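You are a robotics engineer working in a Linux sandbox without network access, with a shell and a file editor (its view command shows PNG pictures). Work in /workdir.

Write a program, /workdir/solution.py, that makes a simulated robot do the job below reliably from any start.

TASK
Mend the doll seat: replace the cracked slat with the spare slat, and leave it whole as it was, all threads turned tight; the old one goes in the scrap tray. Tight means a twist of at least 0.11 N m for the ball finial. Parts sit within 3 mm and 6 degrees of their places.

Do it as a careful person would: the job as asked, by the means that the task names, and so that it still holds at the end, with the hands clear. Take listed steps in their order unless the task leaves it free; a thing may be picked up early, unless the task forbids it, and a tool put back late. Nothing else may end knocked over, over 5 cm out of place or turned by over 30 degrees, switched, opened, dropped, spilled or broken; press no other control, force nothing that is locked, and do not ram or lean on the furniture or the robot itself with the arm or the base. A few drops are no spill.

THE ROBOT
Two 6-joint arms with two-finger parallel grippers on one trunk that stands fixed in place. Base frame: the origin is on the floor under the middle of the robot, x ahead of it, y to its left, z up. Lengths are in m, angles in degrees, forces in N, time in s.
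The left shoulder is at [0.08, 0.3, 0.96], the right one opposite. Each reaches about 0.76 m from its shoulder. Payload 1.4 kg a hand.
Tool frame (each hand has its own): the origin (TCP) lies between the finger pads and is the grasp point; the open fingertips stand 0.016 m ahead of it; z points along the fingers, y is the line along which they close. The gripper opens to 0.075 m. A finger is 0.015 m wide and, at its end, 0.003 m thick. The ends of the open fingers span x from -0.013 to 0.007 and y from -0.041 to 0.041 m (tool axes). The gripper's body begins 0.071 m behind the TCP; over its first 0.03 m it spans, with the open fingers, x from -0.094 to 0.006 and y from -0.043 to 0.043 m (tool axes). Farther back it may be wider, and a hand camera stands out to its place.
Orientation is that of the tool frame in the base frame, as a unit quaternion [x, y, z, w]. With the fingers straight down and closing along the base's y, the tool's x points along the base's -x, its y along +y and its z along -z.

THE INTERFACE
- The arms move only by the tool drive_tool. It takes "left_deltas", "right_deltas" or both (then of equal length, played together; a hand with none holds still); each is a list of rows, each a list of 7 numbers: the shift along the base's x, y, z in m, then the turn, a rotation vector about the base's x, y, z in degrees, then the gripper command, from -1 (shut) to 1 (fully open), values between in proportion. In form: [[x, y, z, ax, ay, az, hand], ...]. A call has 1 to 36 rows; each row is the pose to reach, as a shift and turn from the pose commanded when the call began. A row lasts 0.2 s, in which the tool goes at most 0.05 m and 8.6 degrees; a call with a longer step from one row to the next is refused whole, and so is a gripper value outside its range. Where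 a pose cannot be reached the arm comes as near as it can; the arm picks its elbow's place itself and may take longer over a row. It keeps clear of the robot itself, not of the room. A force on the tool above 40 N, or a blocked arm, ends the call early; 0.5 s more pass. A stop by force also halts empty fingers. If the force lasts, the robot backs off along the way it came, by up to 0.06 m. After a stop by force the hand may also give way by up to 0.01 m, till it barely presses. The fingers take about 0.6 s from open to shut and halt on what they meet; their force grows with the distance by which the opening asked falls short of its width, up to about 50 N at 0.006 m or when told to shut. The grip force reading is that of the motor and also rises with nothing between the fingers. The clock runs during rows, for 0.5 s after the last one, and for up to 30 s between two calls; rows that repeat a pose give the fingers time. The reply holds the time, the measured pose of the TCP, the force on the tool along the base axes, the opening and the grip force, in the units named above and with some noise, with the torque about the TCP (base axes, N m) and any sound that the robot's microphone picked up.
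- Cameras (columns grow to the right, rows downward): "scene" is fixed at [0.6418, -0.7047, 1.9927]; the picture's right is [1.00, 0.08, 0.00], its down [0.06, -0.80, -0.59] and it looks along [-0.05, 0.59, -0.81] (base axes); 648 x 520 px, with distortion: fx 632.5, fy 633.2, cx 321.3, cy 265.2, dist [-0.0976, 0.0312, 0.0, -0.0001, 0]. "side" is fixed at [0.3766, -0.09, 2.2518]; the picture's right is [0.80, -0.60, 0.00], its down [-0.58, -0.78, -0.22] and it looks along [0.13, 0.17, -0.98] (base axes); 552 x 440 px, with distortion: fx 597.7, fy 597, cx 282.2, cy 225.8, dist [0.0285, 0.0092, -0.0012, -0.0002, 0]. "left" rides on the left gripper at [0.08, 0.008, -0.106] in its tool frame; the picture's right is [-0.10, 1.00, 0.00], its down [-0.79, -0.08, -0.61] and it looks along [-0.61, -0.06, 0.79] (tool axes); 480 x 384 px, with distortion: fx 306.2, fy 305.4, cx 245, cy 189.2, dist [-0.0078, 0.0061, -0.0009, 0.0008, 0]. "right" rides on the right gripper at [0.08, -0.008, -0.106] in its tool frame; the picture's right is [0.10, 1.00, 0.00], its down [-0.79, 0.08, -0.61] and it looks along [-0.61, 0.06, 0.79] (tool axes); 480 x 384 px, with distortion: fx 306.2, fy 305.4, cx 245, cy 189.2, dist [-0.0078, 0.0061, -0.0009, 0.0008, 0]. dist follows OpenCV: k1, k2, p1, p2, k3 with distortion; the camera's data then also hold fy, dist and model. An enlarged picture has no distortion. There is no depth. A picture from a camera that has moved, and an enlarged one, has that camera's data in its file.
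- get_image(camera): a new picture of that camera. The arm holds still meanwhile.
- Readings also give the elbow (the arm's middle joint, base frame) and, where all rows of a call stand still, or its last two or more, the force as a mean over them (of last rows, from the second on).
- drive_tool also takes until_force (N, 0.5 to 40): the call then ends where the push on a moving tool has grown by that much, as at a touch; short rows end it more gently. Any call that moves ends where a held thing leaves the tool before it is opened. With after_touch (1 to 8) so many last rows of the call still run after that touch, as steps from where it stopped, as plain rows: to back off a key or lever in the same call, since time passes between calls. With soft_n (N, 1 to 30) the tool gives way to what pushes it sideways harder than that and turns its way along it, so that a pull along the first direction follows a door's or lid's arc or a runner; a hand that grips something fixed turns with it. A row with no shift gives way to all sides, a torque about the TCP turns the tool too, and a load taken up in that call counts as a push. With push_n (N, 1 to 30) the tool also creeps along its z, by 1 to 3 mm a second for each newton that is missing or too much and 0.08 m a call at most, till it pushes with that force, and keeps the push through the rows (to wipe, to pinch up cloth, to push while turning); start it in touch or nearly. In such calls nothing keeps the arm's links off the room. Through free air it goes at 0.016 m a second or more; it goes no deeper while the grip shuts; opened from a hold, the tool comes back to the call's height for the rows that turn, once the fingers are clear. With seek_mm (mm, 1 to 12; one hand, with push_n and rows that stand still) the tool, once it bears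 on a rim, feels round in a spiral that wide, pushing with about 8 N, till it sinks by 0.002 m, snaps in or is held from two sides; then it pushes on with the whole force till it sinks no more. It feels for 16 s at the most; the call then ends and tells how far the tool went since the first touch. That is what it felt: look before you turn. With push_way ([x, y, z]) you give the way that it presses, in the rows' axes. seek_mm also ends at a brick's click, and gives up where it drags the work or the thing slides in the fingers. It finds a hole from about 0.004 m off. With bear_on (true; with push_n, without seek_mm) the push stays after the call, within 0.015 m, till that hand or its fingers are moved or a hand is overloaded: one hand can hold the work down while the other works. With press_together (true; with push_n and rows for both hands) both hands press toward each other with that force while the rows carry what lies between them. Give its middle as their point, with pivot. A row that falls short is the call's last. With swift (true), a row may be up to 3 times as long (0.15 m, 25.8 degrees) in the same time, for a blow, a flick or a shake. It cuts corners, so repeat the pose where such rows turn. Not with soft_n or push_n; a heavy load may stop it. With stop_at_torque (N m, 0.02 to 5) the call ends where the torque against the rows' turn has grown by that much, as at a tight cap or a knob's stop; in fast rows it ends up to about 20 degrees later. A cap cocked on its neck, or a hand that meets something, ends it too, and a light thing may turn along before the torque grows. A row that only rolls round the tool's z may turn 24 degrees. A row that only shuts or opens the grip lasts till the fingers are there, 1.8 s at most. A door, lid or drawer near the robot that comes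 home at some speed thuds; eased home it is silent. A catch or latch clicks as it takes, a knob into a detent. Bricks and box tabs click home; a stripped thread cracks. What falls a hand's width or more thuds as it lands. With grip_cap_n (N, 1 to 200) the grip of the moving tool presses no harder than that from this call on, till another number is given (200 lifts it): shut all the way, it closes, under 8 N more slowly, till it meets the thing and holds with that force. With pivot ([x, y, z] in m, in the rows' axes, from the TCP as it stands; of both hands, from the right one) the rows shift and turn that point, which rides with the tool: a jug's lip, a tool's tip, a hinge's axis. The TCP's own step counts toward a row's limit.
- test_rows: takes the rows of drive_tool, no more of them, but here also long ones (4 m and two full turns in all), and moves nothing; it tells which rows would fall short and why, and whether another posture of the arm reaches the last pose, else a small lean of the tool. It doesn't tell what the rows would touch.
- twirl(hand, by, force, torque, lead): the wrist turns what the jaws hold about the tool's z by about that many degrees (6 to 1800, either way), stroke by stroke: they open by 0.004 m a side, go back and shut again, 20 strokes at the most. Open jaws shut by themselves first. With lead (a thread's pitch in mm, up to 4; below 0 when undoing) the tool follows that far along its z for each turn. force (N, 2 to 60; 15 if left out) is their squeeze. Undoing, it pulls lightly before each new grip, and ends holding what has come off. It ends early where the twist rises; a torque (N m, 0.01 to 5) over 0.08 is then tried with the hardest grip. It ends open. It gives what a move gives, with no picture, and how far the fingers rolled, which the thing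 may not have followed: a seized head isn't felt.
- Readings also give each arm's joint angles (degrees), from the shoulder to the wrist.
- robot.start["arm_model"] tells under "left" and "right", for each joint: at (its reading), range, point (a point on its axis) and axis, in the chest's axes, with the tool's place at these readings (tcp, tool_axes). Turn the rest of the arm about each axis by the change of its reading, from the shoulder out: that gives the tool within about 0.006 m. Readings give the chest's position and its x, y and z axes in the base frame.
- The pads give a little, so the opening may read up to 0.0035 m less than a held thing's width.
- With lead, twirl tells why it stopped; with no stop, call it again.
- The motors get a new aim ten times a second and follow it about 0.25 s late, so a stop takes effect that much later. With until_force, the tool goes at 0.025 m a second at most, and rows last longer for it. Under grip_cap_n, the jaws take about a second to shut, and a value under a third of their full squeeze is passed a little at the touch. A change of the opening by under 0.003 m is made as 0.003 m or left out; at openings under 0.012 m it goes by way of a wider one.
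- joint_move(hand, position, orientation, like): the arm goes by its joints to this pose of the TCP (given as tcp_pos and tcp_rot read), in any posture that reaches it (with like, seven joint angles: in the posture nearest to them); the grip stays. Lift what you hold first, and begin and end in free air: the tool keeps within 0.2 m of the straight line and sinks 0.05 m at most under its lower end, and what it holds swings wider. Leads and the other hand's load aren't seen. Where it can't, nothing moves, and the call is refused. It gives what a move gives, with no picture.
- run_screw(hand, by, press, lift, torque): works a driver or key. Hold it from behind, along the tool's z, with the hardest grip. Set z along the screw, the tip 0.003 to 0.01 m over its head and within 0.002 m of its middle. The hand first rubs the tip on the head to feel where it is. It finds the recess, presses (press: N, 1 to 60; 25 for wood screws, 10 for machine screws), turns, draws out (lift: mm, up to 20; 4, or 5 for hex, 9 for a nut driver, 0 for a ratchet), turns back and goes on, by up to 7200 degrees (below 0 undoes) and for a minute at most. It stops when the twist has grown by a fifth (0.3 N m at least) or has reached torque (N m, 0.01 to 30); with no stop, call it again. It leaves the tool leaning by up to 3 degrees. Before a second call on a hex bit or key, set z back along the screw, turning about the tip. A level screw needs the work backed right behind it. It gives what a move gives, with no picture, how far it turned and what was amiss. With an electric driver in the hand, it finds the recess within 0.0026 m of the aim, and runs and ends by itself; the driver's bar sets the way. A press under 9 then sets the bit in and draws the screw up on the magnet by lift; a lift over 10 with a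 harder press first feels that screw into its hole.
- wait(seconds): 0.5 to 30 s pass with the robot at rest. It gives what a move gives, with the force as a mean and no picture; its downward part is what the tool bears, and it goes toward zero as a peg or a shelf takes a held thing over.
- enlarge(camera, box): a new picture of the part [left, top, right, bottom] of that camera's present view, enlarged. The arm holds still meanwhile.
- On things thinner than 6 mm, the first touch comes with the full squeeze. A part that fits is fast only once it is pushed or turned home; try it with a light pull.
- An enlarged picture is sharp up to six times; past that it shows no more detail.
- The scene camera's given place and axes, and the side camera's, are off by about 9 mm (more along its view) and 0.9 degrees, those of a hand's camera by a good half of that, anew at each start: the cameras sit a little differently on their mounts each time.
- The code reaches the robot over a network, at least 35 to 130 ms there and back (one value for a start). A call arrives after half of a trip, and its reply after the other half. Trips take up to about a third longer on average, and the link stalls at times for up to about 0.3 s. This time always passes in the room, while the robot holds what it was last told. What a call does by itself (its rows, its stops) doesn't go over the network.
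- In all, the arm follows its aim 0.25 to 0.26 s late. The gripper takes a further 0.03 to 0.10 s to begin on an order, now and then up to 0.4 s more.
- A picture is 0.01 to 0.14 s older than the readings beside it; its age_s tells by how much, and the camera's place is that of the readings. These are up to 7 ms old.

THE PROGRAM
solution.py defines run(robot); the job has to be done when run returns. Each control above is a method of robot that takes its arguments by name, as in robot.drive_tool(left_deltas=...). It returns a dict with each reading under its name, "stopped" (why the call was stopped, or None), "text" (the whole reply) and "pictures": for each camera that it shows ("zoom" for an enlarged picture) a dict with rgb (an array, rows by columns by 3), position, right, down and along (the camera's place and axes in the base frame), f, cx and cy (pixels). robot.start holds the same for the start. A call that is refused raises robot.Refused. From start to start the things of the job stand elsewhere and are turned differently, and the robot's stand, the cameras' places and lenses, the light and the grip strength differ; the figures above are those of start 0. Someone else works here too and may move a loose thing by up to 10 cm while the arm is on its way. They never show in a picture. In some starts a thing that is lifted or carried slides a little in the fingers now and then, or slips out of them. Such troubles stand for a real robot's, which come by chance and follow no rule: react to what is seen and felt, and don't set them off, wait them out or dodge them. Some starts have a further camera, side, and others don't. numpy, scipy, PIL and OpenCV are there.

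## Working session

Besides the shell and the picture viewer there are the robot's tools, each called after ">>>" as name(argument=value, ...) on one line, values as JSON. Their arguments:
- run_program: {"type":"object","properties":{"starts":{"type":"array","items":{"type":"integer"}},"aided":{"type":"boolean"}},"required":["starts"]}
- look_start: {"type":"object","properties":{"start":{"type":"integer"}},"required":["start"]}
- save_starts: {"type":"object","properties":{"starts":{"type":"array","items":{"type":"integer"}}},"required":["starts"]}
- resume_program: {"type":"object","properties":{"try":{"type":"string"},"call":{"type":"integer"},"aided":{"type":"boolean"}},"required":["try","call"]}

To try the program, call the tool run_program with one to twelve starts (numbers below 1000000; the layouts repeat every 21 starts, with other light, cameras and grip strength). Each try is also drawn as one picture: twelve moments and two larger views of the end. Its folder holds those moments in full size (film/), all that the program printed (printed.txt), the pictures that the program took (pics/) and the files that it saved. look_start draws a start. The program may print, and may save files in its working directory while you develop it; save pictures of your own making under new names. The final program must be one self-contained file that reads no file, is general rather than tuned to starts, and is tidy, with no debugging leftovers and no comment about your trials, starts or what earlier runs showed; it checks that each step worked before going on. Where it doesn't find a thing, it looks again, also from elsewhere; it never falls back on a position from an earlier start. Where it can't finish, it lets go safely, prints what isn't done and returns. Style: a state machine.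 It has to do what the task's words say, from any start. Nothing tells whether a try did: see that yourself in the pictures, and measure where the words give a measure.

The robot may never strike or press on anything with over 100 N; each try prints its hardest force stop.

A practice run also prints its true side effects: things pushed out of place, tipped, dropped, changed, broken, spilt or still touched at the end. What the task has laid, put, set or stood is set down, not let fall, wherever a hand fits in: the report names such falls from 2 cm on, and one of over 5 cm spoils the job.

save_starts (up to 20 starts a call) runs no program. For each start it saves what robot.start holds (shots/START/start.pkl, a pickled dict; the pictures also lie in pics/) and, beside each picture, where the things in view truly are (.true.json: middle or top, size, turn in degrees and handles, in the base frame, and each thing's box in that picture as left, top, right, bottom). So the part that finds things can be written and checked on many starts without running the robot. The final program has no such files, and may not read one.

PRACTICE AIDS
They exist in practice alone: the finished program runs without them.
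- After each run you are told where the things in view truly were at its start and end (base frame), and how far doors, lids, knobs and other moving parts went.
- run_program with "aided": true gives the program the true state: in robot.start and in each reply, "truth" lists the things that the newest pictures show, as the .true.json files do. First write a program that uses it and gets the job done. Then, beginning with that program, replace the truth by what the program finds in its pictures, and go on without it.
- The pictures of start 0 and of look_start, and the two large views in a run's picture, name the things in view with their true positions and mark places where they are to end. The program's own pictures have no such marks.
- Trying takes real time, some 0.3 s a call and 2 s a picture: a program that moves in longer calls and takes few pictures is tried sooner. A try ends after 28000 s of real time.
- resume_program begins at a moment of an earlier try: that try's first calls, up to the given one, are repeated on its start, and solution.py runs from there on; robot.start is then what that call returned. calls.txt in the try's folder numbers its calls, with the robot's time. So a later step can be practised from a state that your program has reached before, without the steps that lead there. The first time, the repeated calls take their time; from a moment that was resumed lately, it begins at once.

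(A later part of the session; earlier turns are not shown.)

```bash
cd /workdir/dev; cat p4_arm.py
```

```text
# ---------------------------------------------------------------- the arms

JOINTS = [0, 1, 3, 4, 5, 6]
STIFFNESS = np.array([80.0, 80.0, 80.0, 10.0, 10.0, 10.0])
PLAY = np.array([0.2, 0.03, 0.08, 0.0, 0.13, 0.06]) * DEG
USUAL_LAG = np.array([[0.4, 1.25, 0.85, 1.15, 1.05, 1.0], [-0.35, -1.65, -1.3, -1.2, -1.0, -1.05]]) * DEG
TOUCH = 2.5     # the push, in N, beyond what it takes to get the shoulder moving
FULL_OPENING = 0.075
FINGERTIP = np.array([0.0062, 0.0015, 0.0155])


class Trouble(Exception):
    """A step did not work out."""


class Chain:
    """An arm's kinematics, from the model that the robot gives."""

    def __init__(self, start, side):
        model, chest = start["arm_model"][side], np.array(start["chest position"])
        self.zero = np.radians(model["at"])[JOINTS]
        self.limits = np.radians(model["range"])[JOINTS]
        self.points = np.array(model["point"])[JOINTS] + chest
        axes = np.array(model["axis"])[JOINTS]
        self.axes = axes / np.linalg.norm(axes, axis=1, keepdims=True)
        self.tip = pose(np.array(model["tcp"]) + chest,
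                        Rotation.from_matrix(np.array(model["tool_axes"]).T).as_matrix())

    def forward(self, angles):
        """The tool's pose and its Jacobian."""
        frame, axes, points = np.eye(4), [], []
        for axis, point, angle in zip(self.axes, self.points, angles - self.zero):
            axes.append(frame[:3, :3] @ axis)
            points.append(carry(frame, point))
            spin = rotation(axis * angle)
            frame = frame @ pose(point - spin @ point, spin)
        frame = frame @ self.tip
        return frame, np.vstack([np.cross(axes, frame[:3, 3] - np.array(points)).T, np.transpose(axes)])

    def solve(self, goal, seed=None):
        """Joint angles for a tool pose, or None."""
        if seed is None:
            seed = self.zero.copy()
            out = goal[:3, 3] - self.points[0]
            swing = np.arctan2(out[1], out[0])
            seed[0] = swing * self.axes[0, 2]
            seed[5] = wrap(heading(goal) + 180 - swing / DEG) * DEG * np.sign(self.axes[5, 2])
        angles = seed.copy()
        for _ in range(30):
            frame, jacobian = self.forward(angles)
            miss = gap(frame, goal)
            if np.linalg.norm(miss) < 1e-6:
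                return angles
            step = np.linalg.solve(jacobian.T @ jacobian + 1e-6 * np.eye(6), jacobian.T @ miss)
            angles = angles + step * min(1, 0.4 / np.abs(step).max())
        return None

    def room(self, angles):
        """Degrees left to the nearest joint limit."""
        if angles is None:
            return -90.0
        return np.minimum(angles - self.limits[:, 0], self.limits[:, 1] - angles).min() / DEG


class Link:
    """The robot and its latest readings."""

    def __init__(self, robot):
        self.robot, self.readings = robot, robot.start

    def call(self, name, **arguments):
        try:
            reply = getattr(self.robot, name)(**arguments)
        except self.robot.Refused as refusal:
            raise Trouble(f"{name} was refused: {refusal}") from refusal
        if "left_tcp_pos" in reply:
            self.readings = reply
        return reply

    def picture(self, camera, box=None):
        if box is None:
            return self.robot.get_image(camera=camera)["pictures"][camera]
        return self.robot.enlarge(camera=camera, box=[int(round(v)) for v in box])["pictures"]["zoom"]


class Arm:
    """Moves one hand by its true pose: allows for the joints' friction and for what its camera saw of their error."""

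    def __init__(self, link, side):
        self.link, self.side = link, side
        self.chain = Chain(link.robot.start, side)
        self.error, self.offset, self.slack = np.zeros(6), np.zeros(3), np.zeros(6)
        self.usual = self.error, self.offset
        tie = np.block([[np.eye(6), np.zeros((6, 3))], [-self.chain.forward(self.chain.zero)[1][:3], np.eye(3)]])
        self.likely_errors = tie * np.r_[np.array([1, 1, 1.5, 3, 2.5, 2.5]) * DEG, np.full(3, 6 * MM)]
        self.doubt = self.likely_errors @ self.likely_errors.T
        self.seen_at = self.motors()
        self.lag = USUAL_LAG.copy()
        self.aim = self.motors()
        self.grip = 1.0
        picture = link.robot.start["pictures"][side]
        self.mount = inverse(self.chain.forward(self.aim)[0]) @ camera_pose(picture)
        self.neutral, self.calibrated = None, False
        self.body = Body(self.tool)
        self.kick = np.full((2, 6), 1.3)

    def reading(self, name):
        return self.link.readings[f"{self.side}_{name}"]

    @property
    def opening(self):
        return self.reading("opening")

    def motors(self):
        """The motors' angles, refined by the finer reading of the tool's pose."""
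        angles = np.radians(self.reading("joint angles"))[JOINTS]
        frame, jacobian = self.chain.forward(angles)
        read = pose(self.reading("tcp_pos"), Rotation.from_quat(self.reading("tcp_rot")).as_matrix())
        trust = np.repeat([1 / 1e-4, 1 / 6e-4], 3)
        system = np.vstack([jacobian * trust[:, None], np.eye(6) / 5e-4])
        return angles + np.linalg.lstsq(system, np.r_[gap(frame, read) * trust, np.zeros(6)], rcond=None)[0]

    def joints(self):
        return self.motors() + self.slack

    def forward(self, angles):
        """The tool's true pose and its Jacobian."""
        frame, jacobian = self.chain.forward(angles + self.error)
        return shift(*self.offset) @ frame, jacobian

    @property
    def tool(self):
        return self.forward(self.joints())[0]

    def jacobian(self, point):
        """How each joint shifts and turns a thing at this point that goes with the hand."""
        frame, jacobian = self.forward(self.joints())
        jacobian[:3] += np.cross(jacobian[3:].T, point - frame[:3, 3]).T
        return jacobian

    def believe(self, tool, angles):
        """Take this as the tool's true pose at these angles, and share the surprise out among the arm's errors."""
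        travel = min(1.0, np.abs(angles - self.seen_at).max() / (30 * DEG)) + 0.02
        self.doubt += travel * np.diag(np.r_[np.full(6, 0.25 * DEG), np.full(3, 2.5 * MM)] ** 2)
        self.seen_at = angles
        for _ in range(3):
            frame, jacobian = self.forward(angles)
            effect = np.c_[jacobian, np.eye(6, 3)]
            gain = self.doubt @ effect.T @ np.linalg.inv(effect @ self.doubt @ effect.T + 1e-9 * np.eye(6))
            change = gain @ gap(frame, tool)
            self.error, self.offset = self.error + change[:6], self.offset + change[6:]
        self.doubt -= gain @ effect @ self.doubt

    def forget(self, share):
        """Draw the arm's errors back toward those that hold all over the table."""
        self.error = self.error + share * (self.usual[0] - self.error)
        self.offset = self.offset + share * (self.usual[1] - self.offset)

    def sees(self, tool, point):
        """Whether the camera shows this point ahead of the fingers with the tool at this pose."""
        right, down, along = carry(inverse(tool @ self.mount), point)
        return abs(right) < 0.7 * along and -0.55 * along < down < 0.3 * along

    def uncertainty(self):
        """How far off the tool may be before a look."""
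        return spread(4, 4, 4, 1, 1, 1) + np.repeat([0, np.sqrt(np.trace(self.doubt[3:6, 3:6]) / 3)], 3)

    def angles_for(self, tool, seed=None):
        angles = self.chain.solve(shift(*-self.offset) @ tool, None if seed is None else seed + self.error)
        return None if angles is None else angles - self.error

    def room(self, tool):
        return self.chain.room(self.angles_for(tool))

    def at_ease(self, tool):
        """Whether the arm reaches this pose well inside its limits and with its elbow bent."""
        angles = self.angles_for(tool)
        return self.chain.room(angles) > 5 and angles[2] > 50 * DEG

    def send(self, aims, **options):
        """Play a list of motor aims, split into rows and calls that the robot accepts."""
        aims = [np.clip(aim, self.chain.limits[:, 0] + 0.2 * DEG, self.chain.limits[:, 1] - 0.2 * DEG) for aim in aims]
        rows, last = [], self.aim
        for aim in aims:
            step = gap(self.chain.forward(last)[0], self.chain.forward(aim)[0])
            count = int(max(np.linalg.norm(step[:3]) / 0.04, np.linalg.norm(step[3:]) / (7.8 * DEG))) + 1
            rows += [last + (aim - last) * (i + 1) / count for i in range(count)]
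            last = aim
        while rows:
            batch, rows = rows[:36], rows[36:]
            begin = self.chain.forward(self.aim)[0]
            steps = [gap(begin, self.chain.forward(aim)[0]) for aim in batch]
            deltas = [[*map(float, step[:3]), *map(float, step[3:] / DEG), float(self.grip)] for step in steps]
            reply = self.link.call("drive_tool", **{f"{self.side}_deltas": deltas}, **options)
            self.aim = batch[-1]
            stopped = reply["stopped"] or next((reply[key] for key in reply if "out of reach" in key), None)
            if stopped:
                self.anchor()
                return stopped
        return None

    def anchor(self):
        """Make the commanded pose a known one again."""
        self.aim = self.motors()
        frame = self.chain.forward(self.aim)[0]
        try:
            self.link.call("joint_move", hand=self.side, position=frame[:3, 3].tolist(),
                           orientation=Rotation.from_matrix(frame[:3, :3]).as_quat().tolist(),
                           like=list(self.reading("joint angles")))
        except Trouble as trouble:
            print(trouble)

    def follow(self, path, rest=1, **options):
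        """Take the motors through these angles, each aimed ahead by its friction."""
        last, ahead = self.joints(), self.aim - self.joints()
        way, run, aims = np.zeros(6), np.zeros(6), []
        mark = last.copy()
        for index, angles in enumerate(path):
            coming = path[min(index + 2, len(path) - 1)] - mark
            now = np.where(np.abs(coming) > 0.12 * DEG, np.sign(coming), way)
            run = np.where(now == way, run, 0) + np.abs(angles - last)
            way = now
            mark = np.where(way * (angles - mark) > 0, angles, mark)
            ahead = np.where(way > 0, self.lag[0] + PLAY, np.where(way < 0, self.lag[1] - PLAY, ahead))
            if not aims and np.abs(last + ahead - self.aim).max() > 0.5 * DEG:
                aims.append(0.2 * self.aim + 0.8 * (last + ahead))
            aims.append(np.where(way == 0, self.aim, angles + ahead))
            last = angles
        stopped = self.send(aims + aims[-1:] * rest, **options)
        self.slack = np.where(way == 0, self.slack, -way * PLAY)
        if not stopped:
            seen = self.aim - self.motors()
            for row, sign in enumerate((1, -1)):
                usable = (way == sign) & (run > 0.6 * DEG) & (np.abs(seen / USUAL_LAG[row] - 1) < 0.7)
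                self.lag[row, usable] += 0.35 * (seen - self.lag[row])[usable]
        return stopped

    def bear(self, path, press, ease):
        """Go on from the first of these angles through the others while pressing down; ease takes the press off again."""
        middle, half = self.lag.mean(0), (self.lag[0] - self.lag[1]) / 2
        aims = []
        for angles, motion in zip(path, np.gradient(path, axis=0)):
            load = -press * self.chain.forward(angles)[1][2] / STIFFNESS
            way = np.clip(motion / (0.05 * DEG) + np.clip(load / half, -1, 1), -1, 1)
            aims.append(angles + middle + way * half + load)
        stopped = self.send(aims + aims[-1:] + [path[-1] + middle] * ease)
        if stopped:
            raise Trouble(f"the {self.side} arm was stopped: {stopped}")

    def plan(self, goals, speed, angles=None, turn_speed=38.0):
        """Motor angles, one set for each row, along straight lines through these tool poses."""
        angles, path = self.joints() if angles is None else angles, []
        frame = self.forward(angles)[0]
        for goal in goals:
            step = gap(frame, goal)
            seconds = max(np.linalg.norm(step[:3]) / speed, np.linalg.norm(step[3:]) / DEG / turn_speed)
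            count = max(1, int(np.ceil(seconds / 0.2)))
            parts = list(np.arange(1, count + 1) / count)
            if count > 2 and goal is goals[-1]:
                parts.insert(-1, 1 - 0.3 / count)
            for part in parts:
                angles = self.angles_for(moved(frame, step * part), angles)
                if self.chain.room(angles) < -1.0:
                    raise Trouble(f"the {self.side} arm cannot reach {moved(frame, step * part)[:3, 3].round(3)}")
                path.append(angles)
            frame = goal
        return path

    def go(self, path, **options):
        stopped = self.follow(path, **options)
        if stopped:
            raise Trouble(f"the {self.side} arm was stopped: {stopped}")

    def move(self, *goals, speed=0.1, **options):
        self.go(self.plan(goals, speed), **options)

    def nudge(self, change):
        """Step the motors by a fraction of their friction's width, with pulses of one row."""
        goal, middle, half = self.motors() + change, self.lag.mean(0), (self.lag[0] - self.lag[1]) / 2
        for _ in range(6):
            before = self.motors()
            left = np.where(change != 0, goal - before, 0)
            active = np.abs(left) > 0.035 * DEG
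            if not active.any():
                break
            which = (left[active] < 0).astype(int), np.nonzero(active)[0]
            pulse = np.zeros(6)
            pulse[active] = (np.sign(left) * half)[active] * (self.kick[which] + 1.6 * np.sqrt(np.abs(left[active]) / DEG))
            self.send([np.where(active, before, goal) + middle + pulse, goal + middle])
            share = (self.motors() - before)[active] / left[active]
            self.kick[which] = np.clip(self.kick[which] + 0.2 * np.clip(0.8 - share, -1.5, 1), 0.5, 2.4)

    def sink(self, depth, push=np.zeros(6)):
        """Lower the tool by the shoulder alone, so that no other joint breaks loose but those that push it aside."""
        angles, half = self.motors(), (self.lag[0] - self.lag[1]) / 2
        change = -depth / self.chain.forward(angles)[1][2, 1]
        parts = np.array([0, 0] * bool(push.any()) + [0, 0.35, 0.7, 1, 1])
        aims = np.tile(angles + self.lag.mean(0) + push + half * np.clip(push / (0.2 * DEG), -1, 1), (len(parts), 1))
        aims[:, 1] = angles[1] + self.lag[int(change < 0), 1] + change * parts
        self.send(aims)

    def touch_down(self, steps=6):
        """Lower the hand till it, or what it holds, rests on something."""
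        lever = abs(self.forward(self.joints())[1][2, 1])
        stride = lever * (self.lag[0, 1] / 2 + TOUCH * lever / STIFFNESS[1])
        for _ in range(steps):
            height = self.tool[2, 3]
            self.sink(stride)
            note("sink", round((height - self.tool[2, 3]) * 1e3, 1), "of", round(stride * 1e3, 1))  # dev
            if height - self.tool[2, 3] < 0.3 * stride:
                return self.relax()
        raise Trouble(f"the {self.side} hand finds nothing to rest on")

    def relax(self):
        """Stop pressing on whatever the hand bears against."""
        self.send([self.motors() + self.lag.mean(0)] * 2)

    def permits(self, tools):
        """Whether the robot would let the hand go through these poses, with room for the joints' lag."""
        begin = self.chain.forward(self.aim)[0]
        solved = [self.angles_for(tool) for tool in tools]
        if min(map(self.chain.room, solved)) < 2:
            return False
        steps = [gap(begin, shift(-0.005, 0, -0.008) @ self.chain.forward(angles)[0]) for angles in solved]
        deltas = [[*map(float, step[:3]), *map(float, step[3:] / DEG), float(self.grip)] for step in steps]
        return "fall short" not in self.link.call("test_rows", **{f"{self.side}_deltas": deltas})["text"]

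    def set_opening(self, width, **options):
        self.grip = float(np.clip(2 * width / FULL_OPENING - 1, -1, 1))
        self.send([self.aim] * 2, **options)

    def close(self, force):
        self.grip = -1.0
        self.send([self.aim] * 3, grip_cap_n=float(force))
        return self.opening

    def shoot(self, box=None):
        return Shot(self, self.joints(), self.opening, self.link.picture(self.side, box))

    def calibrate(self, shots):
        """Find where the camera sits on the hand from the two open fingertips, if both show clearly."""
        views = [shot.view(Body(np.eye(4))) for shot in shots]
        brightest = np.max([view.rgb for view in views], axis=(0, 3))
        half, rays = np.mean([shot.opening for shot in shots]) / 2 + FINGERTIP[1], []
        for side in (-1, 1):
            tip = find_tip(brightest, views[0].project([FINGERTIP[0], side * half, FINGERTIP[2]]))
            if tip is None:
                return
            rays.append(views[0].rays(tip)[0])
        reach = np.linalg.lstsq(np.c_[-rays[0], rays[1]], [0, 2 * half, 0], rcond=None)[0]
        place = FINGERTIP * [1, 0, 1] - (reach[0] * rays[0] + reach[1] * rays[1]) / 2
        if np.linalg.norm(place - self.mount[:3, 3]) < 0.02:
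            self.mount[:3, 3], self.neutral = place, np.median([view.neutral for view in views], axis=0)
            self.calibrated = True


class Shot(namedtuple("Shot", "arm angles opening picture")):
    """A picture from a hand's camera and how the arm stood."""

    def tool(self):
        return Body(self.arm.forward(self.angles)[0], sigma=self.arm.uncertainty())

    def view(self, tool):
        """The picture, hung on a body that stands for the tool."""
        screens = hand_pieces(tool, self.opening) + [Body(np.eye(4), TRUNK)]
        return View(self.picture, Body(self.arm.mount, parent=tool), self.arm.neutral, screens)


def hand_pieces(tool, opening):
    fingers = [Body(shift(y=side * opening / 2), FINGERS[side], tool) for side in (-1, 1)]
    return fingers + [Body(np.eye(4), PALM, tool)]


def hand_bodies(frame, opening):
    """A whole hand with its tool at this pose; the first body stands for the tool."""
    tool = Body(frame, WRIST)
    return [tool, *hand_pieces(tool, opening)]


def camera_pose(picture):
    axes = np.c_[picture["right"], picture["down"], picture["along"]]
    return pose(picture["position"], Rotation.from_matrix(axes).as_matrix())


def find_tip(brightness, near, reach=36):
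    """The top of the dark finger that enters a window of the picture from below."""
    u, v = np.round(near).astype(int) - reach
    window = cv2.resize(brightness[v:v + 2 * reach, u:u + 2 * reach], None, fx=4, fy=4, interpolation=cv2.INTER_CUBIC)
    dark, bright = np.percentile(window[-20:], 8), np.median(window[:60])
    labels = cv2.connectedComponents((window < (dark + bright) / 2).astype(np.uint8))[1]
    counts = np.bincount(labels[-1])[1:]
    if bright < 1.5 * dark or not counts.any():
        return None
    rows, columns = np.nonzero(labels == counts.argmax() + 1)
    top = rows.min()
    if top < 8:
        return None
    return np.array([(columns[rows < top + 5].mean() + 0.5) / 4 - 0.5 + u, top / 4 - 0.5 + v])
```

```bash
cat /tmp/t57a.txt /tmp/t57b.txt; cd /workdir/dev; cat p6_work.py | sed -n 1,400p
```

```text
0 True ('inv', [-9, 258], 0.44, 100)  5 take t44 p-44 park[-30, 207]t116 take t126 p-54 park[-90, 60]t13 take t180 p0 14
2 True ('lie', [130, 203], 0.5, 100)  7 take t106 p47 park[172, 207]t74 take t117 p-38 park[185, 208]t85 take t131 p-43 park[180, 190]t13 19
4 True ('lie', [30, 313], 0.46, 100)  5 take t106 p74 park[167, 204]t84 take t134 p-46 park[-30, 310]t13 take t180 p0 12
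6 True ('inv', [164, 132], 0.4, 100)  5 take t44 p-44 park[40, 205]t126 take t125 p-55 park[180, 190]t13 take t180 p0 14
8 True ('inv', [84, 216], 0.41, 100)  5 take t44 p-44 park[46, 206]t116 take t130 p-44 park[180, 190]t13 take t180 p0 11
10 True ('lie', [228, 199], 0.48, 100)  3 take t122 p-33 park[180, 190]t13 take t180 p0 11
12 True ('lie', [132, 46], 0.4, 100)  5 take t90 p0 park[43, 209]t90 take t142 p-38 park[-90, 60]t0 take t170 p10 17
14 True ('lie', [224, 187], 0.52, 81)  5 take t121 p-37 park[186, 208]t82 take t131 p-43 park[180, 190]t13 take t170 p10 16
16 True ('inv', [149, 132], 0.38, 100)  5 take t44 p-44 park[-26, 247]t116 take t142 p-38 park[180, 190]t0 take t180 p0 11
18 True ('inv', [99, 173], 0.36, 100)  5 take t44 p-44 park[47, 246]t116 take t126 p-54 park[180, 190]t13 take t180 p0 11
20 False ('lie', [138, -9], 0.36, 62) the right finial is out of reach 0 8
21 True ('lie', [115, 271], 0.49, 47)  6 take t106 p74 park[59, 307]t84 take t131 p-43 park[90, 60]t13 take t150 p30 take t180 p0 15
23 True ('inv', [222, 184], 0.51, 20)  8 take t44 p-44 park[114, 203]t136 take t100 p-70 park[38, 249]t80 take t131 p-43 park[-30, 310]t13 17
25 True ('inv', [177, 230], 0.44, 100)  6 take t44 p-44 park[47, 246]t116 take t126 p-54 park[180, 190]t13 take t150 p30 take t180 p0 13
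27 True ('inv', [219, 206], 0.49, 20)  8 take t44 p-44 park[40, 205]t126 take t101 p-69 park[109, 249]t79 take t134 p-46 park[-90, 60]t0 16
29 True ('lie', [15, 362], 0.54, 100)  6 take t105 p-46 park[193, 264]t82 take t150 p-30 park[-30, 310]t0 take t170 p10 take t180 p0 10
31 True ('lie', [237, 271], 0.52, 58)  4 take t150 p-30 park[180, 250]t0 take t150 p30 take t180 p0 9
33 True ('lie', [138, 135], 0.47, 68)  6 take t117 p-38 park[190, 266]t85 take t134 p-46 park[-90, 60]t0 take t144 p36 take t170 p10 17
35 True ('lie', [99, 235], 0.52, 64)  6 take t106 p-47 park[40, 289]t82 take t150 p-30 park[90, 60]t0 take t150 p30 take t170 p10 13
37 True ('inv', [-1, 236], 0.38, 100)  6 take t44 p-44 park[-26, 247]t116 take t126 p-54 park[-30, 310]t13 take t150 p30 take t180 p0 12
39 True ('inv', [-78, 256], 0.38, 100)  8 take t44 p-44 park[47, 246]t116 take t117 p-56 park[193, 262]t72 take t134 p-46 park[90, 60]t0 15
41 True ('inv', [253, 236], 0.62, 100)  8 take t44 p-44 park[44, 203]t136 take t108 p-72 park[46, 248]t82 take t146 p-27 park[180, 190]t0 17


# ---------------------------------------------------------------- working with one hand

TIGHT, THREAD_RATE = 0.21, 0.013    # the twist aimed for, in N m, and its rise for each degree
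HARD, GENTLE = 50, 20               # the usual grip, and the one for a thread that runs freely, in N
PRESS = 20                          # the push that keeps the seat from turning along, in N
EASY = 10                           # degrees left to the joints' limits that count as ample
MARGIN = 0.018                      # how much wider than a part the fingers open
FANNED = 0, 30, -30, 60, -60, 90, -90   # the camera's headings, from straight away from the shoulder


def azimuth(arm, position):
    out = position - arm.chain.points[0]
    return np.arctan2(out[1], out[0]) / DEG


def foot_heading(frame):
    """The way in which the foot of a finial points that has fallen over."""
    return np.arctan2(-frame[1, 2], -frame[0, 2]) / DEG


def likely_stud(spots, depths, slant):
    """Where a stud most likely is, by how deep its tip came into the mouth of a finial that landed at these spots."""
    x, y = np.meshgrid(np.arange(-5, 6, 0.1), np.arange(-1, 1.05, 0.1))
    cost = (x / slant - 0.4) ** 2 / 0.7 ** 2 + y ** 2 / 0.25 ** 2
    for spot, depth in zip(spots / MM, depths / MM):
        off = np.hypot(x - spot[0], y - spot[1])
        cost += np.minimum((depth - np.clip(1.2 - 0.65 * off, 0, 1)) ** 2 / 0.35 ** 2, 4) + 3 * np.exp(-4 * off ** 2)
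    return np.array([x.flat[cost.argmin()], y.flat[cost.argmin()]]) * MM


class Stroke:
    """A turn of the hand about the upright through the ball between its fingers, as far as the arm can go."""

    def __init__(self, arm, ball, angle, pull):
        grasp = arm.tool
        centre = carry(grasp, carry(inverse(grasp), ball) * [1, 0, 1])
        self.arm, self.sense, self.done = arm, np.sign(angle), 0.0
        self.angles, self.path = [0.0], [arm.joints()]
        for part in np.linspace(0, 1, int(abs(angle) / 2.5) + 2)[1:]:
            axis = shift(*centre + part * (pull + [0, 0, PITCH * angle / 360])) @ turn(z=part * angle)
            angles = arm.angles_for(axis @ shift(*-centre) @ grasp, self.path[-1])
            if arm.chain.room(angles) < 0.5:
                break
            self.angles.append(part * abs(angle))
            self.path.append(angles)
        if self.angles[-1] < abs(angle) / 4:
            raise Trouble(f"the {arm.side} arm has no room to turn")

    @property
    def finished(self):
        return abs(self.done) >= self.angles[-1]

    def advance(self, angle, press, ease=False):
        """Turn on by so many degrees at the most while pressing down; gives the twist felt."""
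        begin = abs(self.done)
        end = min(begin + abs(angle), self.angles[-1])
        marks = np.linspace(begin, end, int((end - begin) / 7.4) + 2)
        path = np.transpose([np.interp(marks, self.angles, joint) for joint in np.transpose(self.path)])
        self.arm.bear(path, press, ease)
        self.done = self.sense * end
        return self.arm.reading("moment")[2]


class Worker:
    """What one hand can do with the parts, checked by its camera."""

    def __init__(self, arm, scene, rest):
        self.arm, self.scene, self.rest_view = arm, scene, rest
        self.focus = None

    @property
    def load(self):
        """The part in this hand, if any."""
        return next(iter(self.scene.held(self.arm)), None)

    def has_slipped(self):
        return self.load is not None and self.arm.opening < 0.35 * self.load.width(self.load.grip)

    def look(self, *details, blur=8.0, loose=None):
        if self.has_slipped():
            raise Trouble(f"the {self.load.name} has slipped out of the fingers")
        return self.scene.look(self.arm, self.focus, details, blur, loose)

    def tool_for(self, body, goal):
        """The tool pose that takes this body, which goes with the hand, to the goal."""
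        return goal @ inverse(body.world) @ self.arm.body.world

    # ---- getting about

    def leaned(self, tool, floor=0.0):
        """This pose, leaned outward till the arm reaches it and lifted till the fingers and their load clear a floor."""
        arm, load = self.arm, self.load
        out = turn(z=azimuth(arm, tool[:3, 3]))
        inward = np.sign(wrap(heading(out) - heading(tool) - 180))
        hanging = [np.array([[0, 0, 0.02], [-0.095, 0, -0.055], [0.106, 0, -0.097]])]
        hanging = np.concatenate(hanging + [carry(load.local, solid.points) for solid in (load.shape if load else ())])
        for room, yaw, lean in product((3, 0), (0, 10, 25), range(0, 60, 3)):
            frame = out @ turn(y=-lean) @ inverse(out) @ turn(z=inward * yaw) @ pose(matrix=tool[:3, :3])
            frame[:3, 3] = *tool[:2, 3], max(tool[2, 3], floor - carry(frame, hanging)[:, 2].min())
            if arm.room(frame) > room:
                return frame
        raise Trouble(f"the {arm.side} arm cannot reach {tool[:3, 3].round(3)}")

    def aloft(self, tool):
        """A pose over this one, clear of the trunk, from which the hand and its load pass over the seat."""
        out = (tool[:3, 3] - self.arm.chain.points[0]) * [1, 1, 0]
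        return self.leaned(shift(*out * max(0.0, 0.23 / np.linalg.norm(out) - 1)) @ tool, SEAT_TOP + 0.025)

    def fly(self, goal):
        """Go up, and across by the joints to a pose over the goal."""
        arm = self.arm
        path = arm.plan([self.aloft(arm.tool)], 0.12)
        over = arm.angles_for(self.aloft(goal))
        count = int(np.abs(over - path[-1]).max() / (6 * DEG)) + 1
        arm.go(path + list(np.linspace(path[-1], over, count + 1)[1:]))
        arm.anchor()

    def travel(self, goal, focus):
        """Come down to a pose that follows what the camera sees of the focus."""
        self.focus = focus
        self.fly(goal())
        self.look(blur=16.0)
        self.arm.move(self.leaned(goal()), speed=0.12)
        self.look(blur=12.0)

    def take_up(self, bearing, distance, height, yaw):
        """Go to a pose given round the shoulder."""
        self.fly(shift(*self.arm.chain.points[0][:2], height) @ turn(z=bearing) @ shift(distance) @ fingers_down(yaw))

    def rest(self):
        self.take_up(*self.rest_view)

    def tour(self, views):
        """A picture from each of these poses."""
        shots = []
        for view in views:
            self.take_up(*view)
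            shots.append(self.arm.shoot())
        return shots

    def align(self, body, goal, tolerance, reach=0.0, details=(), rise=1.5 * MM):
        """Bring the hand, or the part in it, to a pose that follows what the camera sees."""
        arm = self.arm
        for _ in range(14):
            miss = gap(body.world, goal())
            off, lean = np.linalg.norm(miss[:2]) + reach * abs(miss[5]), np.linalg.norm(miss[3:5]) / DEG
            note("align", mmdeg(miss))  # dev
            if off < tolerance and abs(miss[2]) < rise and lean < 2.0:
                return
            if off > 5 * MM or abs(miss[2]) > max(rise, 4 * MM) or lean > 2.0:
                arm.move(self.tool_for(body, goal()), speed=0.04)
            elif tilt(arm.tool) < 130:
                arm.nudge(arm.plan([self.tool_for(body, goal())], 1.0)[-1] - arm.joints())
            else:
                arm.nudge(self.wrist_step(body, miss * [1, 1, 1, 0, 0, reach > 0], abs(miss[2]) > 0.7 * rise))
            self.look(*details, blur=5.0)
        if np.linalg.norm(gap(body.world, goal())[:3]) > tolerance + rise + 3 * MM:
            raise Trouble(f"the {arm.side} hand does not get where it should")

    def swing(self, body, drop):
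        """The shift to the side that sinking by this much will take back."""
        way = self.arm.jacobian(body.world[:3, 3])[:3, 1]
        return shift(*way[:2] / way[2] * drop)

    def wrist_step(self, body, miss, with_shoulder=False):
        """The change of the wrist's joints that makes good a small miss in place and heading; the shoulder mends height."""
        rows, joints = ([0, 1, 2, 5], [1, 3, 4, 5]) if with_shoulder else ([0, 1, 5], [3, 4, 5])
        change = np.zeros(6)
        change[joints] = np.linalg.solve(self.arm.jacobian(body.world[:3, 3])[np.ix_(rows, joints)], miss[rows])
        return change / max(1.0, np.abs(change).max() / (5 * DEG))

    # ---- choosing grips and places

    def reach(self, grip, frames):
        """Degrees left to the joints' limits where the hand holds something in these poses by this grip."""
        return min(self.arm.room(raised(frame @ grip, rise)) for frame in frames for rise in (0, 0.012))

    def suits(self, part, grip, frames):
        """Whether the hand reaches the part in these poses by this grip without touching anything else."""
        return self.reach(grip, frames) > 3 and all(
            self.scene.clearance(frame @ grip, part.width(grip) + MARGIN, ignore=[part]) > 2 * MM for frame in frames)

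    def lifts(self, part, grip, frame):
        """Whether this grip takes the part off the table at this pose."""
        if not self.suits(part, grip, [frame, raised(frame, 0.03)]):
            return False
        try:
            return self.arm.permits([self.leaned(raised(frame @ grip, rise)) for rise in (0.2, 0.1, 0.05, 0)])
        except Trouble:
            return False

    def seat_grips(self, part, home):
        """The grips that take the part between this place in the seat and the seat's top, the easy ones first."""
        frames = part.course(self.scene.seat.world @ home)
        grips = [grip for grip in part.kind.grips if self.suits(part, grip, frames)]
        return sorted(grips, key=lambda grip: -min(EASY, self.reach(grip, frames)))

    def table_grips(self, part, frame):
        """Grips for the part in this pose on the table: those that serve for what comes next, and makeshifts."""
        if part.kind is not FINIALS:
            if upright(frame):
                return [grip for home in part.homes for grip in self.seat_grips(part, home)], END_GRIPS
            return part.kind.edges[:6], part.kind.edges[6:]
        out = azimuth(self.arm, frame[:3, 3])
        if upright(frame):
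            return [[ball_grip(out - heading(frame) + yaw, pitch) for pitch in pitches for yaw in FANNED]
                    for pitches in ([self.sweep(part)[0]], [0, 20, 34, 44])]
        foot, yaws = foot_heading(frame), (0, 20, -20, 40, -40, 180, 160, -160, 140, -140)
        if tilt(frame) > 150:
            foot, yaws = out, FANNED
        level = inverse(frame) @ about_ball(carry(frame, BALL), np.eye(4))
        grips = [level @ ball_grip(foot + yaw, pitch, 0.005) for pitch in (44, 36, 20, 0, -20, -35) for yaw in yaws]
        grips.sort(key=lambda grip: -round(tilt(grip)))
        end_to_end = [level @ turn(z=foot) @ shift(3.6 * MM) @ ball_grip(side * yaw, pitch, 0.006)
                      for yaw in (90, 70, 110) for pitch in (0, 15, 30) for side in (1, -1)]
        return grips[:9], grips[9:] + end_to_end * bool(tilt(frame) < 130)

    def home_for(self, part):
        """The place in the seat, one or the other way round, to which the hand can take the part that it holds."""
        seat, homes = self.scene.seat.world, part.homes
        if part.kind is FINIALS:
            pitch, _, yaw = self.sweep(part)
            if part.grip[2, :3] @ fingers_down(0, pitch)[2, :3] < np.cos(15 * DEG):
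                return None
            homes = [part.home @ turn(z=yaw - back + 180 - heading(seat) - heading(part.grip)) for back in (0, 10, 25)]
        return next((home for home in homes if self.suits(part, part.grip, part.course(seat @ home))), None)

    def places(self, part):
        """Poses in which the part in the hand could be set aside, the better ones first."""
        stand = self.scene.stand.world
        if part.kind is FINIALS:
            return self.finial_places(part.grip)
        lanes = [(x, y, 0) for y in (0.245, 0.2, 0.16) for x in (0.04, 0, 0.08)]
        if by_edges(part.grip):
            lanes += [(x, y, 0) for y in (0.3, 0.22, 0.1) for x in (0.04, 0.2)]
            return [stand @ shift(*lane) @ turn(z=yaw) @ part.kind.lying @ turn(z=sense)
                    for lane in lanes for yaw in (0, 180, 30, 210) for sense in (0, 180)]
        lanes += [(x, y, STAND_TOP) for y in (0.127, -0.127) for x in (0, -0.02, 0.02)] + [(0.04, 0.29, 0)]
        return [stand @ shift(*lane) @ turn(z=sense) for lane in lanes for sense in (0, 180)]

    def finial_places(self, grip):
        """Where a finial stands, if need be set down a little askew; then where it lies with its foot to the far side."""
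        aside = [(0.18, y, 0) for y in (0.19, 0.25)] + [(x, 0.31, 0) for x in (0.11, 0.04, -0.03)]
        rims = [(x, y, STAND_TOP) for x in (0.09, -0.09) for y in (0.06, 0, -0.06)]
        lanes = [(x, y, 0) for y in (0.27, 0.23, 0.19) for x in (0.11, 0.04, -0.03)]
        aside, rims, lanes = ([shift(*spot) @ turn(z=azimuth(self.arm, spot)) for spot in carry(self.scene.stand.world, group)]
                              for group in (aside, rims, lanes))

        def awkward(spot):
            return abs(np.linalg.norm((spot[:3, 3] - self.arm.chain.points[0])[:2]) - 0.42) + 0.1 * self.scene.on_stand(spot)

        spots = sorted(aside + rims, key=awkward) + lanes
        toward = turn(z=np.arctan2(grip[1, 2], grip[0, 2]) / DEG)
        stances = [np.eye(4), shift(z=2 * MM) @ toward @ turn(y=13) @ inverse(toward)] * bool(tilt(grip) > 115)
        standing = [spot @ turn(z=yaw + 180 - heading(stance @ grip)) @ stance
                    for stance in stances for spot in spots for yaw in FANNED]
        rests = [fingers_down(yaw, pitch) @ inverse(grip) for pitch in (-20, -10, 0, 10, 20, 30, 42) for yaw in FANNED]
        rests = sorted((rest for rest in rests if 72 < tilt(rest) < 158),
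                       key=lambda rest: max(tilt(rest), 85) + abs(foot_heading(rest)) / 2)
        lying = [spot @ about_ball([0, 0, BALL_RADIUS], rest) for rest in rests for spot in aside + lanes]
        return [place for place in standing + lying if self.arm.room(place @ grip) > 6]

    def free_places(self, part):
        """The places, roomy ones first, where the hand sets down its part and takes it again by a grip that serves."""
        scene = self.scene
        others = [thing for thing in scene.things if thing.status == PARKED and thing is not scene.stand]

        def rank(place):
            hand = hand_bodies(place @ part.grip, part.width(part.grip) + MARGIN) + [Body(place @ part.grip, FOREARM)]
            room = clearance(hand + [Body(place, part.shape)], [scene.seat], 0.03)
            return np.digitize(tilt(place), (5, 30)), -int(room / 0.0149)

        for place in sorted(self.places(part), key=rank):
            apart = min(clearance([Body(place, part.shape)], [other]) - 0.015 * (other in scene.finials) for other in others)
            if (apart > 0.012 and self.lifts(part, part.grip, place)
                    and any(self.lifts(part, grip, place) for grip in self.table_grips(part, place)[0])):
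                yield place

    def work_place(self):
        """Where the seat should stand for the work: where it is, unless the arm hardly gets over it there."""
        scene, seat = self.scene, self.scene.seat.world
        middle = shift(*carry(seat, SEAT_MIDDLE))
        inward = turn(z=azimuth(self.arm, seat[:3, 3]))[:3, 0]

        def ease(place):
            if clearance([Body(place, FRAME)], [scene.stand, scene.tray]) < 0.015 and place is not seat:
                return -90.0
            return min(EASY, *(max(self.reach(grip, part.course(place @ part.home)) for grip in part.kind.grips[:4])
                               for part in (scene.rail, scene.slats[0])))

        steps = [(0.02, 0), (0.02, 10), (0.03, 18), (0.06, 18), (0.1, 18)]
        return max([seat] + [shift(*-way * inward) @ middle @ turn(z=yaw) @ inverse(middle) @ seat
                             for way, angle in steps for yaw in (angle, -angle)], key=ease)

    # ---- taking and setting down

    def examine(self, finial):
        """Look at a finial from close by and from several sides to see where it has come to rest, and how."""
        arm, scene, shots = self.arm, self.scene, []
        frame = about_ball(carry(finial.world, BALL), turn(z=azimuth(arm, finial.world[:3, 3])))
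        arm.set_opening(FULL_OPENING)
        for yaw in (-45, 45, 0):
            hovers = (ball_grip(yaw, pitch, -distance) for distance in (0.04, 0.09, 0.2) for pitch in (0, 15, 30, 44))
            hover = next((hover for hover in hovers if self.lifts(finial, hover, frame)), None)
            if hover is not None:
                self.fly(frame @ hover)
                arm.move(frame @ hover, speed=0.12)
                shots.append(arm.shoot())
        if not shots:
            raise Trouble(f"the {finial.name} is out of reach")
        scene.lose(finial)
        dumpviews(arm, shots)  # dev
        if not scene.find_part(finial, shots):
            raise Missing(finial)
        tr(arm.link, "finial")  # dev
        finial.unsure = False

    def close_on(self, part, grip):
        """Grip the part where it is."""
        arm, attitude = self.arm, part.world
        rolls = part.kind is FINIALS and not upright(attitude)

        def goal():
            return (about_ball(carry(part.world, BALL), attitude) if rolls else part.world) @ grip

        arm.set_opening(part.width(grip) + MARGIN)
        self.travel(lambda: raised(goal(), 0.03), part.landmark)
        self.align(arm.body, lambda: self.leaned(raised(goal(), 0.025)), 3 * MM, rise=8 * MM)
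        arm.move(goal(), speed=0.05)
        self.look()
        if rolls:
            self.align(arm.body, goal, 2.0 * MM, rise=2.5 * MM)
        else:
            self.align(arm.body, goal, 1.0 * MM, 0.03)
        if by_edges(grip) and not rolls:
            arm.touch_down()
        self.clasp(part, grip)
        self.look()

    def clasp(self, part, grip, force=HARD):
        if abs(self.arm.close(force) - part.width(grip) + 1.5 * MM) > 3.5 * MM:
            raise Missing(part, "between the fingers")

    def take(self, part, grip):
        self.close_on(part, grip)
        self.hold(part)

    def hold(self, part):
        part.hang(HELD, self.arm.body, GRIPPED)

    def measure(self, part):
        """Look closely at how the part lies in the fingers; gives the fit."""
        self.hold(part)
        fit = self.look(*self.details(part), loose=None if part.kind is FINIALS else part)
        self.hold(part)
        return fit

    @staticmethod
    def details(part):
        if part.kind is FINIALS:
            return [(part, (0, 0, 0.004), 4)]
        return [(part, (end * part.kind.reach, 0, 0.008), 3) for end in (-1, 1)]

    def glide(self, part, home, height, rocking):
        """Move an engaged part straight up or down to this height on the seat; rocking works it past a pinch."""
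        now = self.scene.on_seat(part)[2, 3]
        heights = np.linspace(now, height, int(abs(height - now) / 0.003) * rocking + 2)[1:]
        leans = [turn(*carry(turn(z=90 * count), [1.8, 0, 0])) for count in range(len(heights) - 1)] + [np.eye(4)]
        goals = [self.scene.seat.world @ raised(home, height - home[2, 3]) @ lean for height, lean in zip(heights, leans)]
        self.arm.move(*[self.tool_for(part, goal) for goal in goals], speed=0.007 if rocking else 0.03)

    def draw_out(self, part):
        """Lift the part in the hand straight off the seat; if the seat comes along, go back and rock the part."""
        scene, arm, jams = self.scene, self.arm, 0
        home = max(part.homes, key=lambda frame: frame[:3, 0] @ scene.on_seat(part)[:3, 0])
        if part.kind is FINIALS:
            home = part.home @ turn(z=heading(scene.on_seat(part)))
        while (height := scene.on_seat(part)[2, 3]) < STUD_TOP + 3 * MM:
            step = min(0.025 if jams else 0.035, STUD_TOP + 10 * MM - height)
            before = arm.tool, arm.error, arm.offset, scene.seat.local
            self.glide(part, home, height + step, jams > 0)
            try:
                rise = scene.apart(part, self.look(blur=12.0))[2, 3] - height
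            except Missing:
                rise = 0.0
            note("out", round(rise * 1e3, 1), mmdeg(gap(home, scene.on_seat(part)))); tr(arm.link, part.name[-4:], "frame")  # dev
            if rise < 0.75 * step - 4 * MM:
                tool, arm.error, arm.offset, scene.seat.local = before
                arm.move(tool, speed=0.03)
                self.look(blur=12.0)
                self.measure(part)
                jams += 1
                if jams > 3:
                    raise Trouble(f"the {part.name} does not come out")

    def lift(self):
        """Lift the part in the hand off the table."""
        self.arm.move(raised(self.arm.tool, 0.03), speed=0.04)
```

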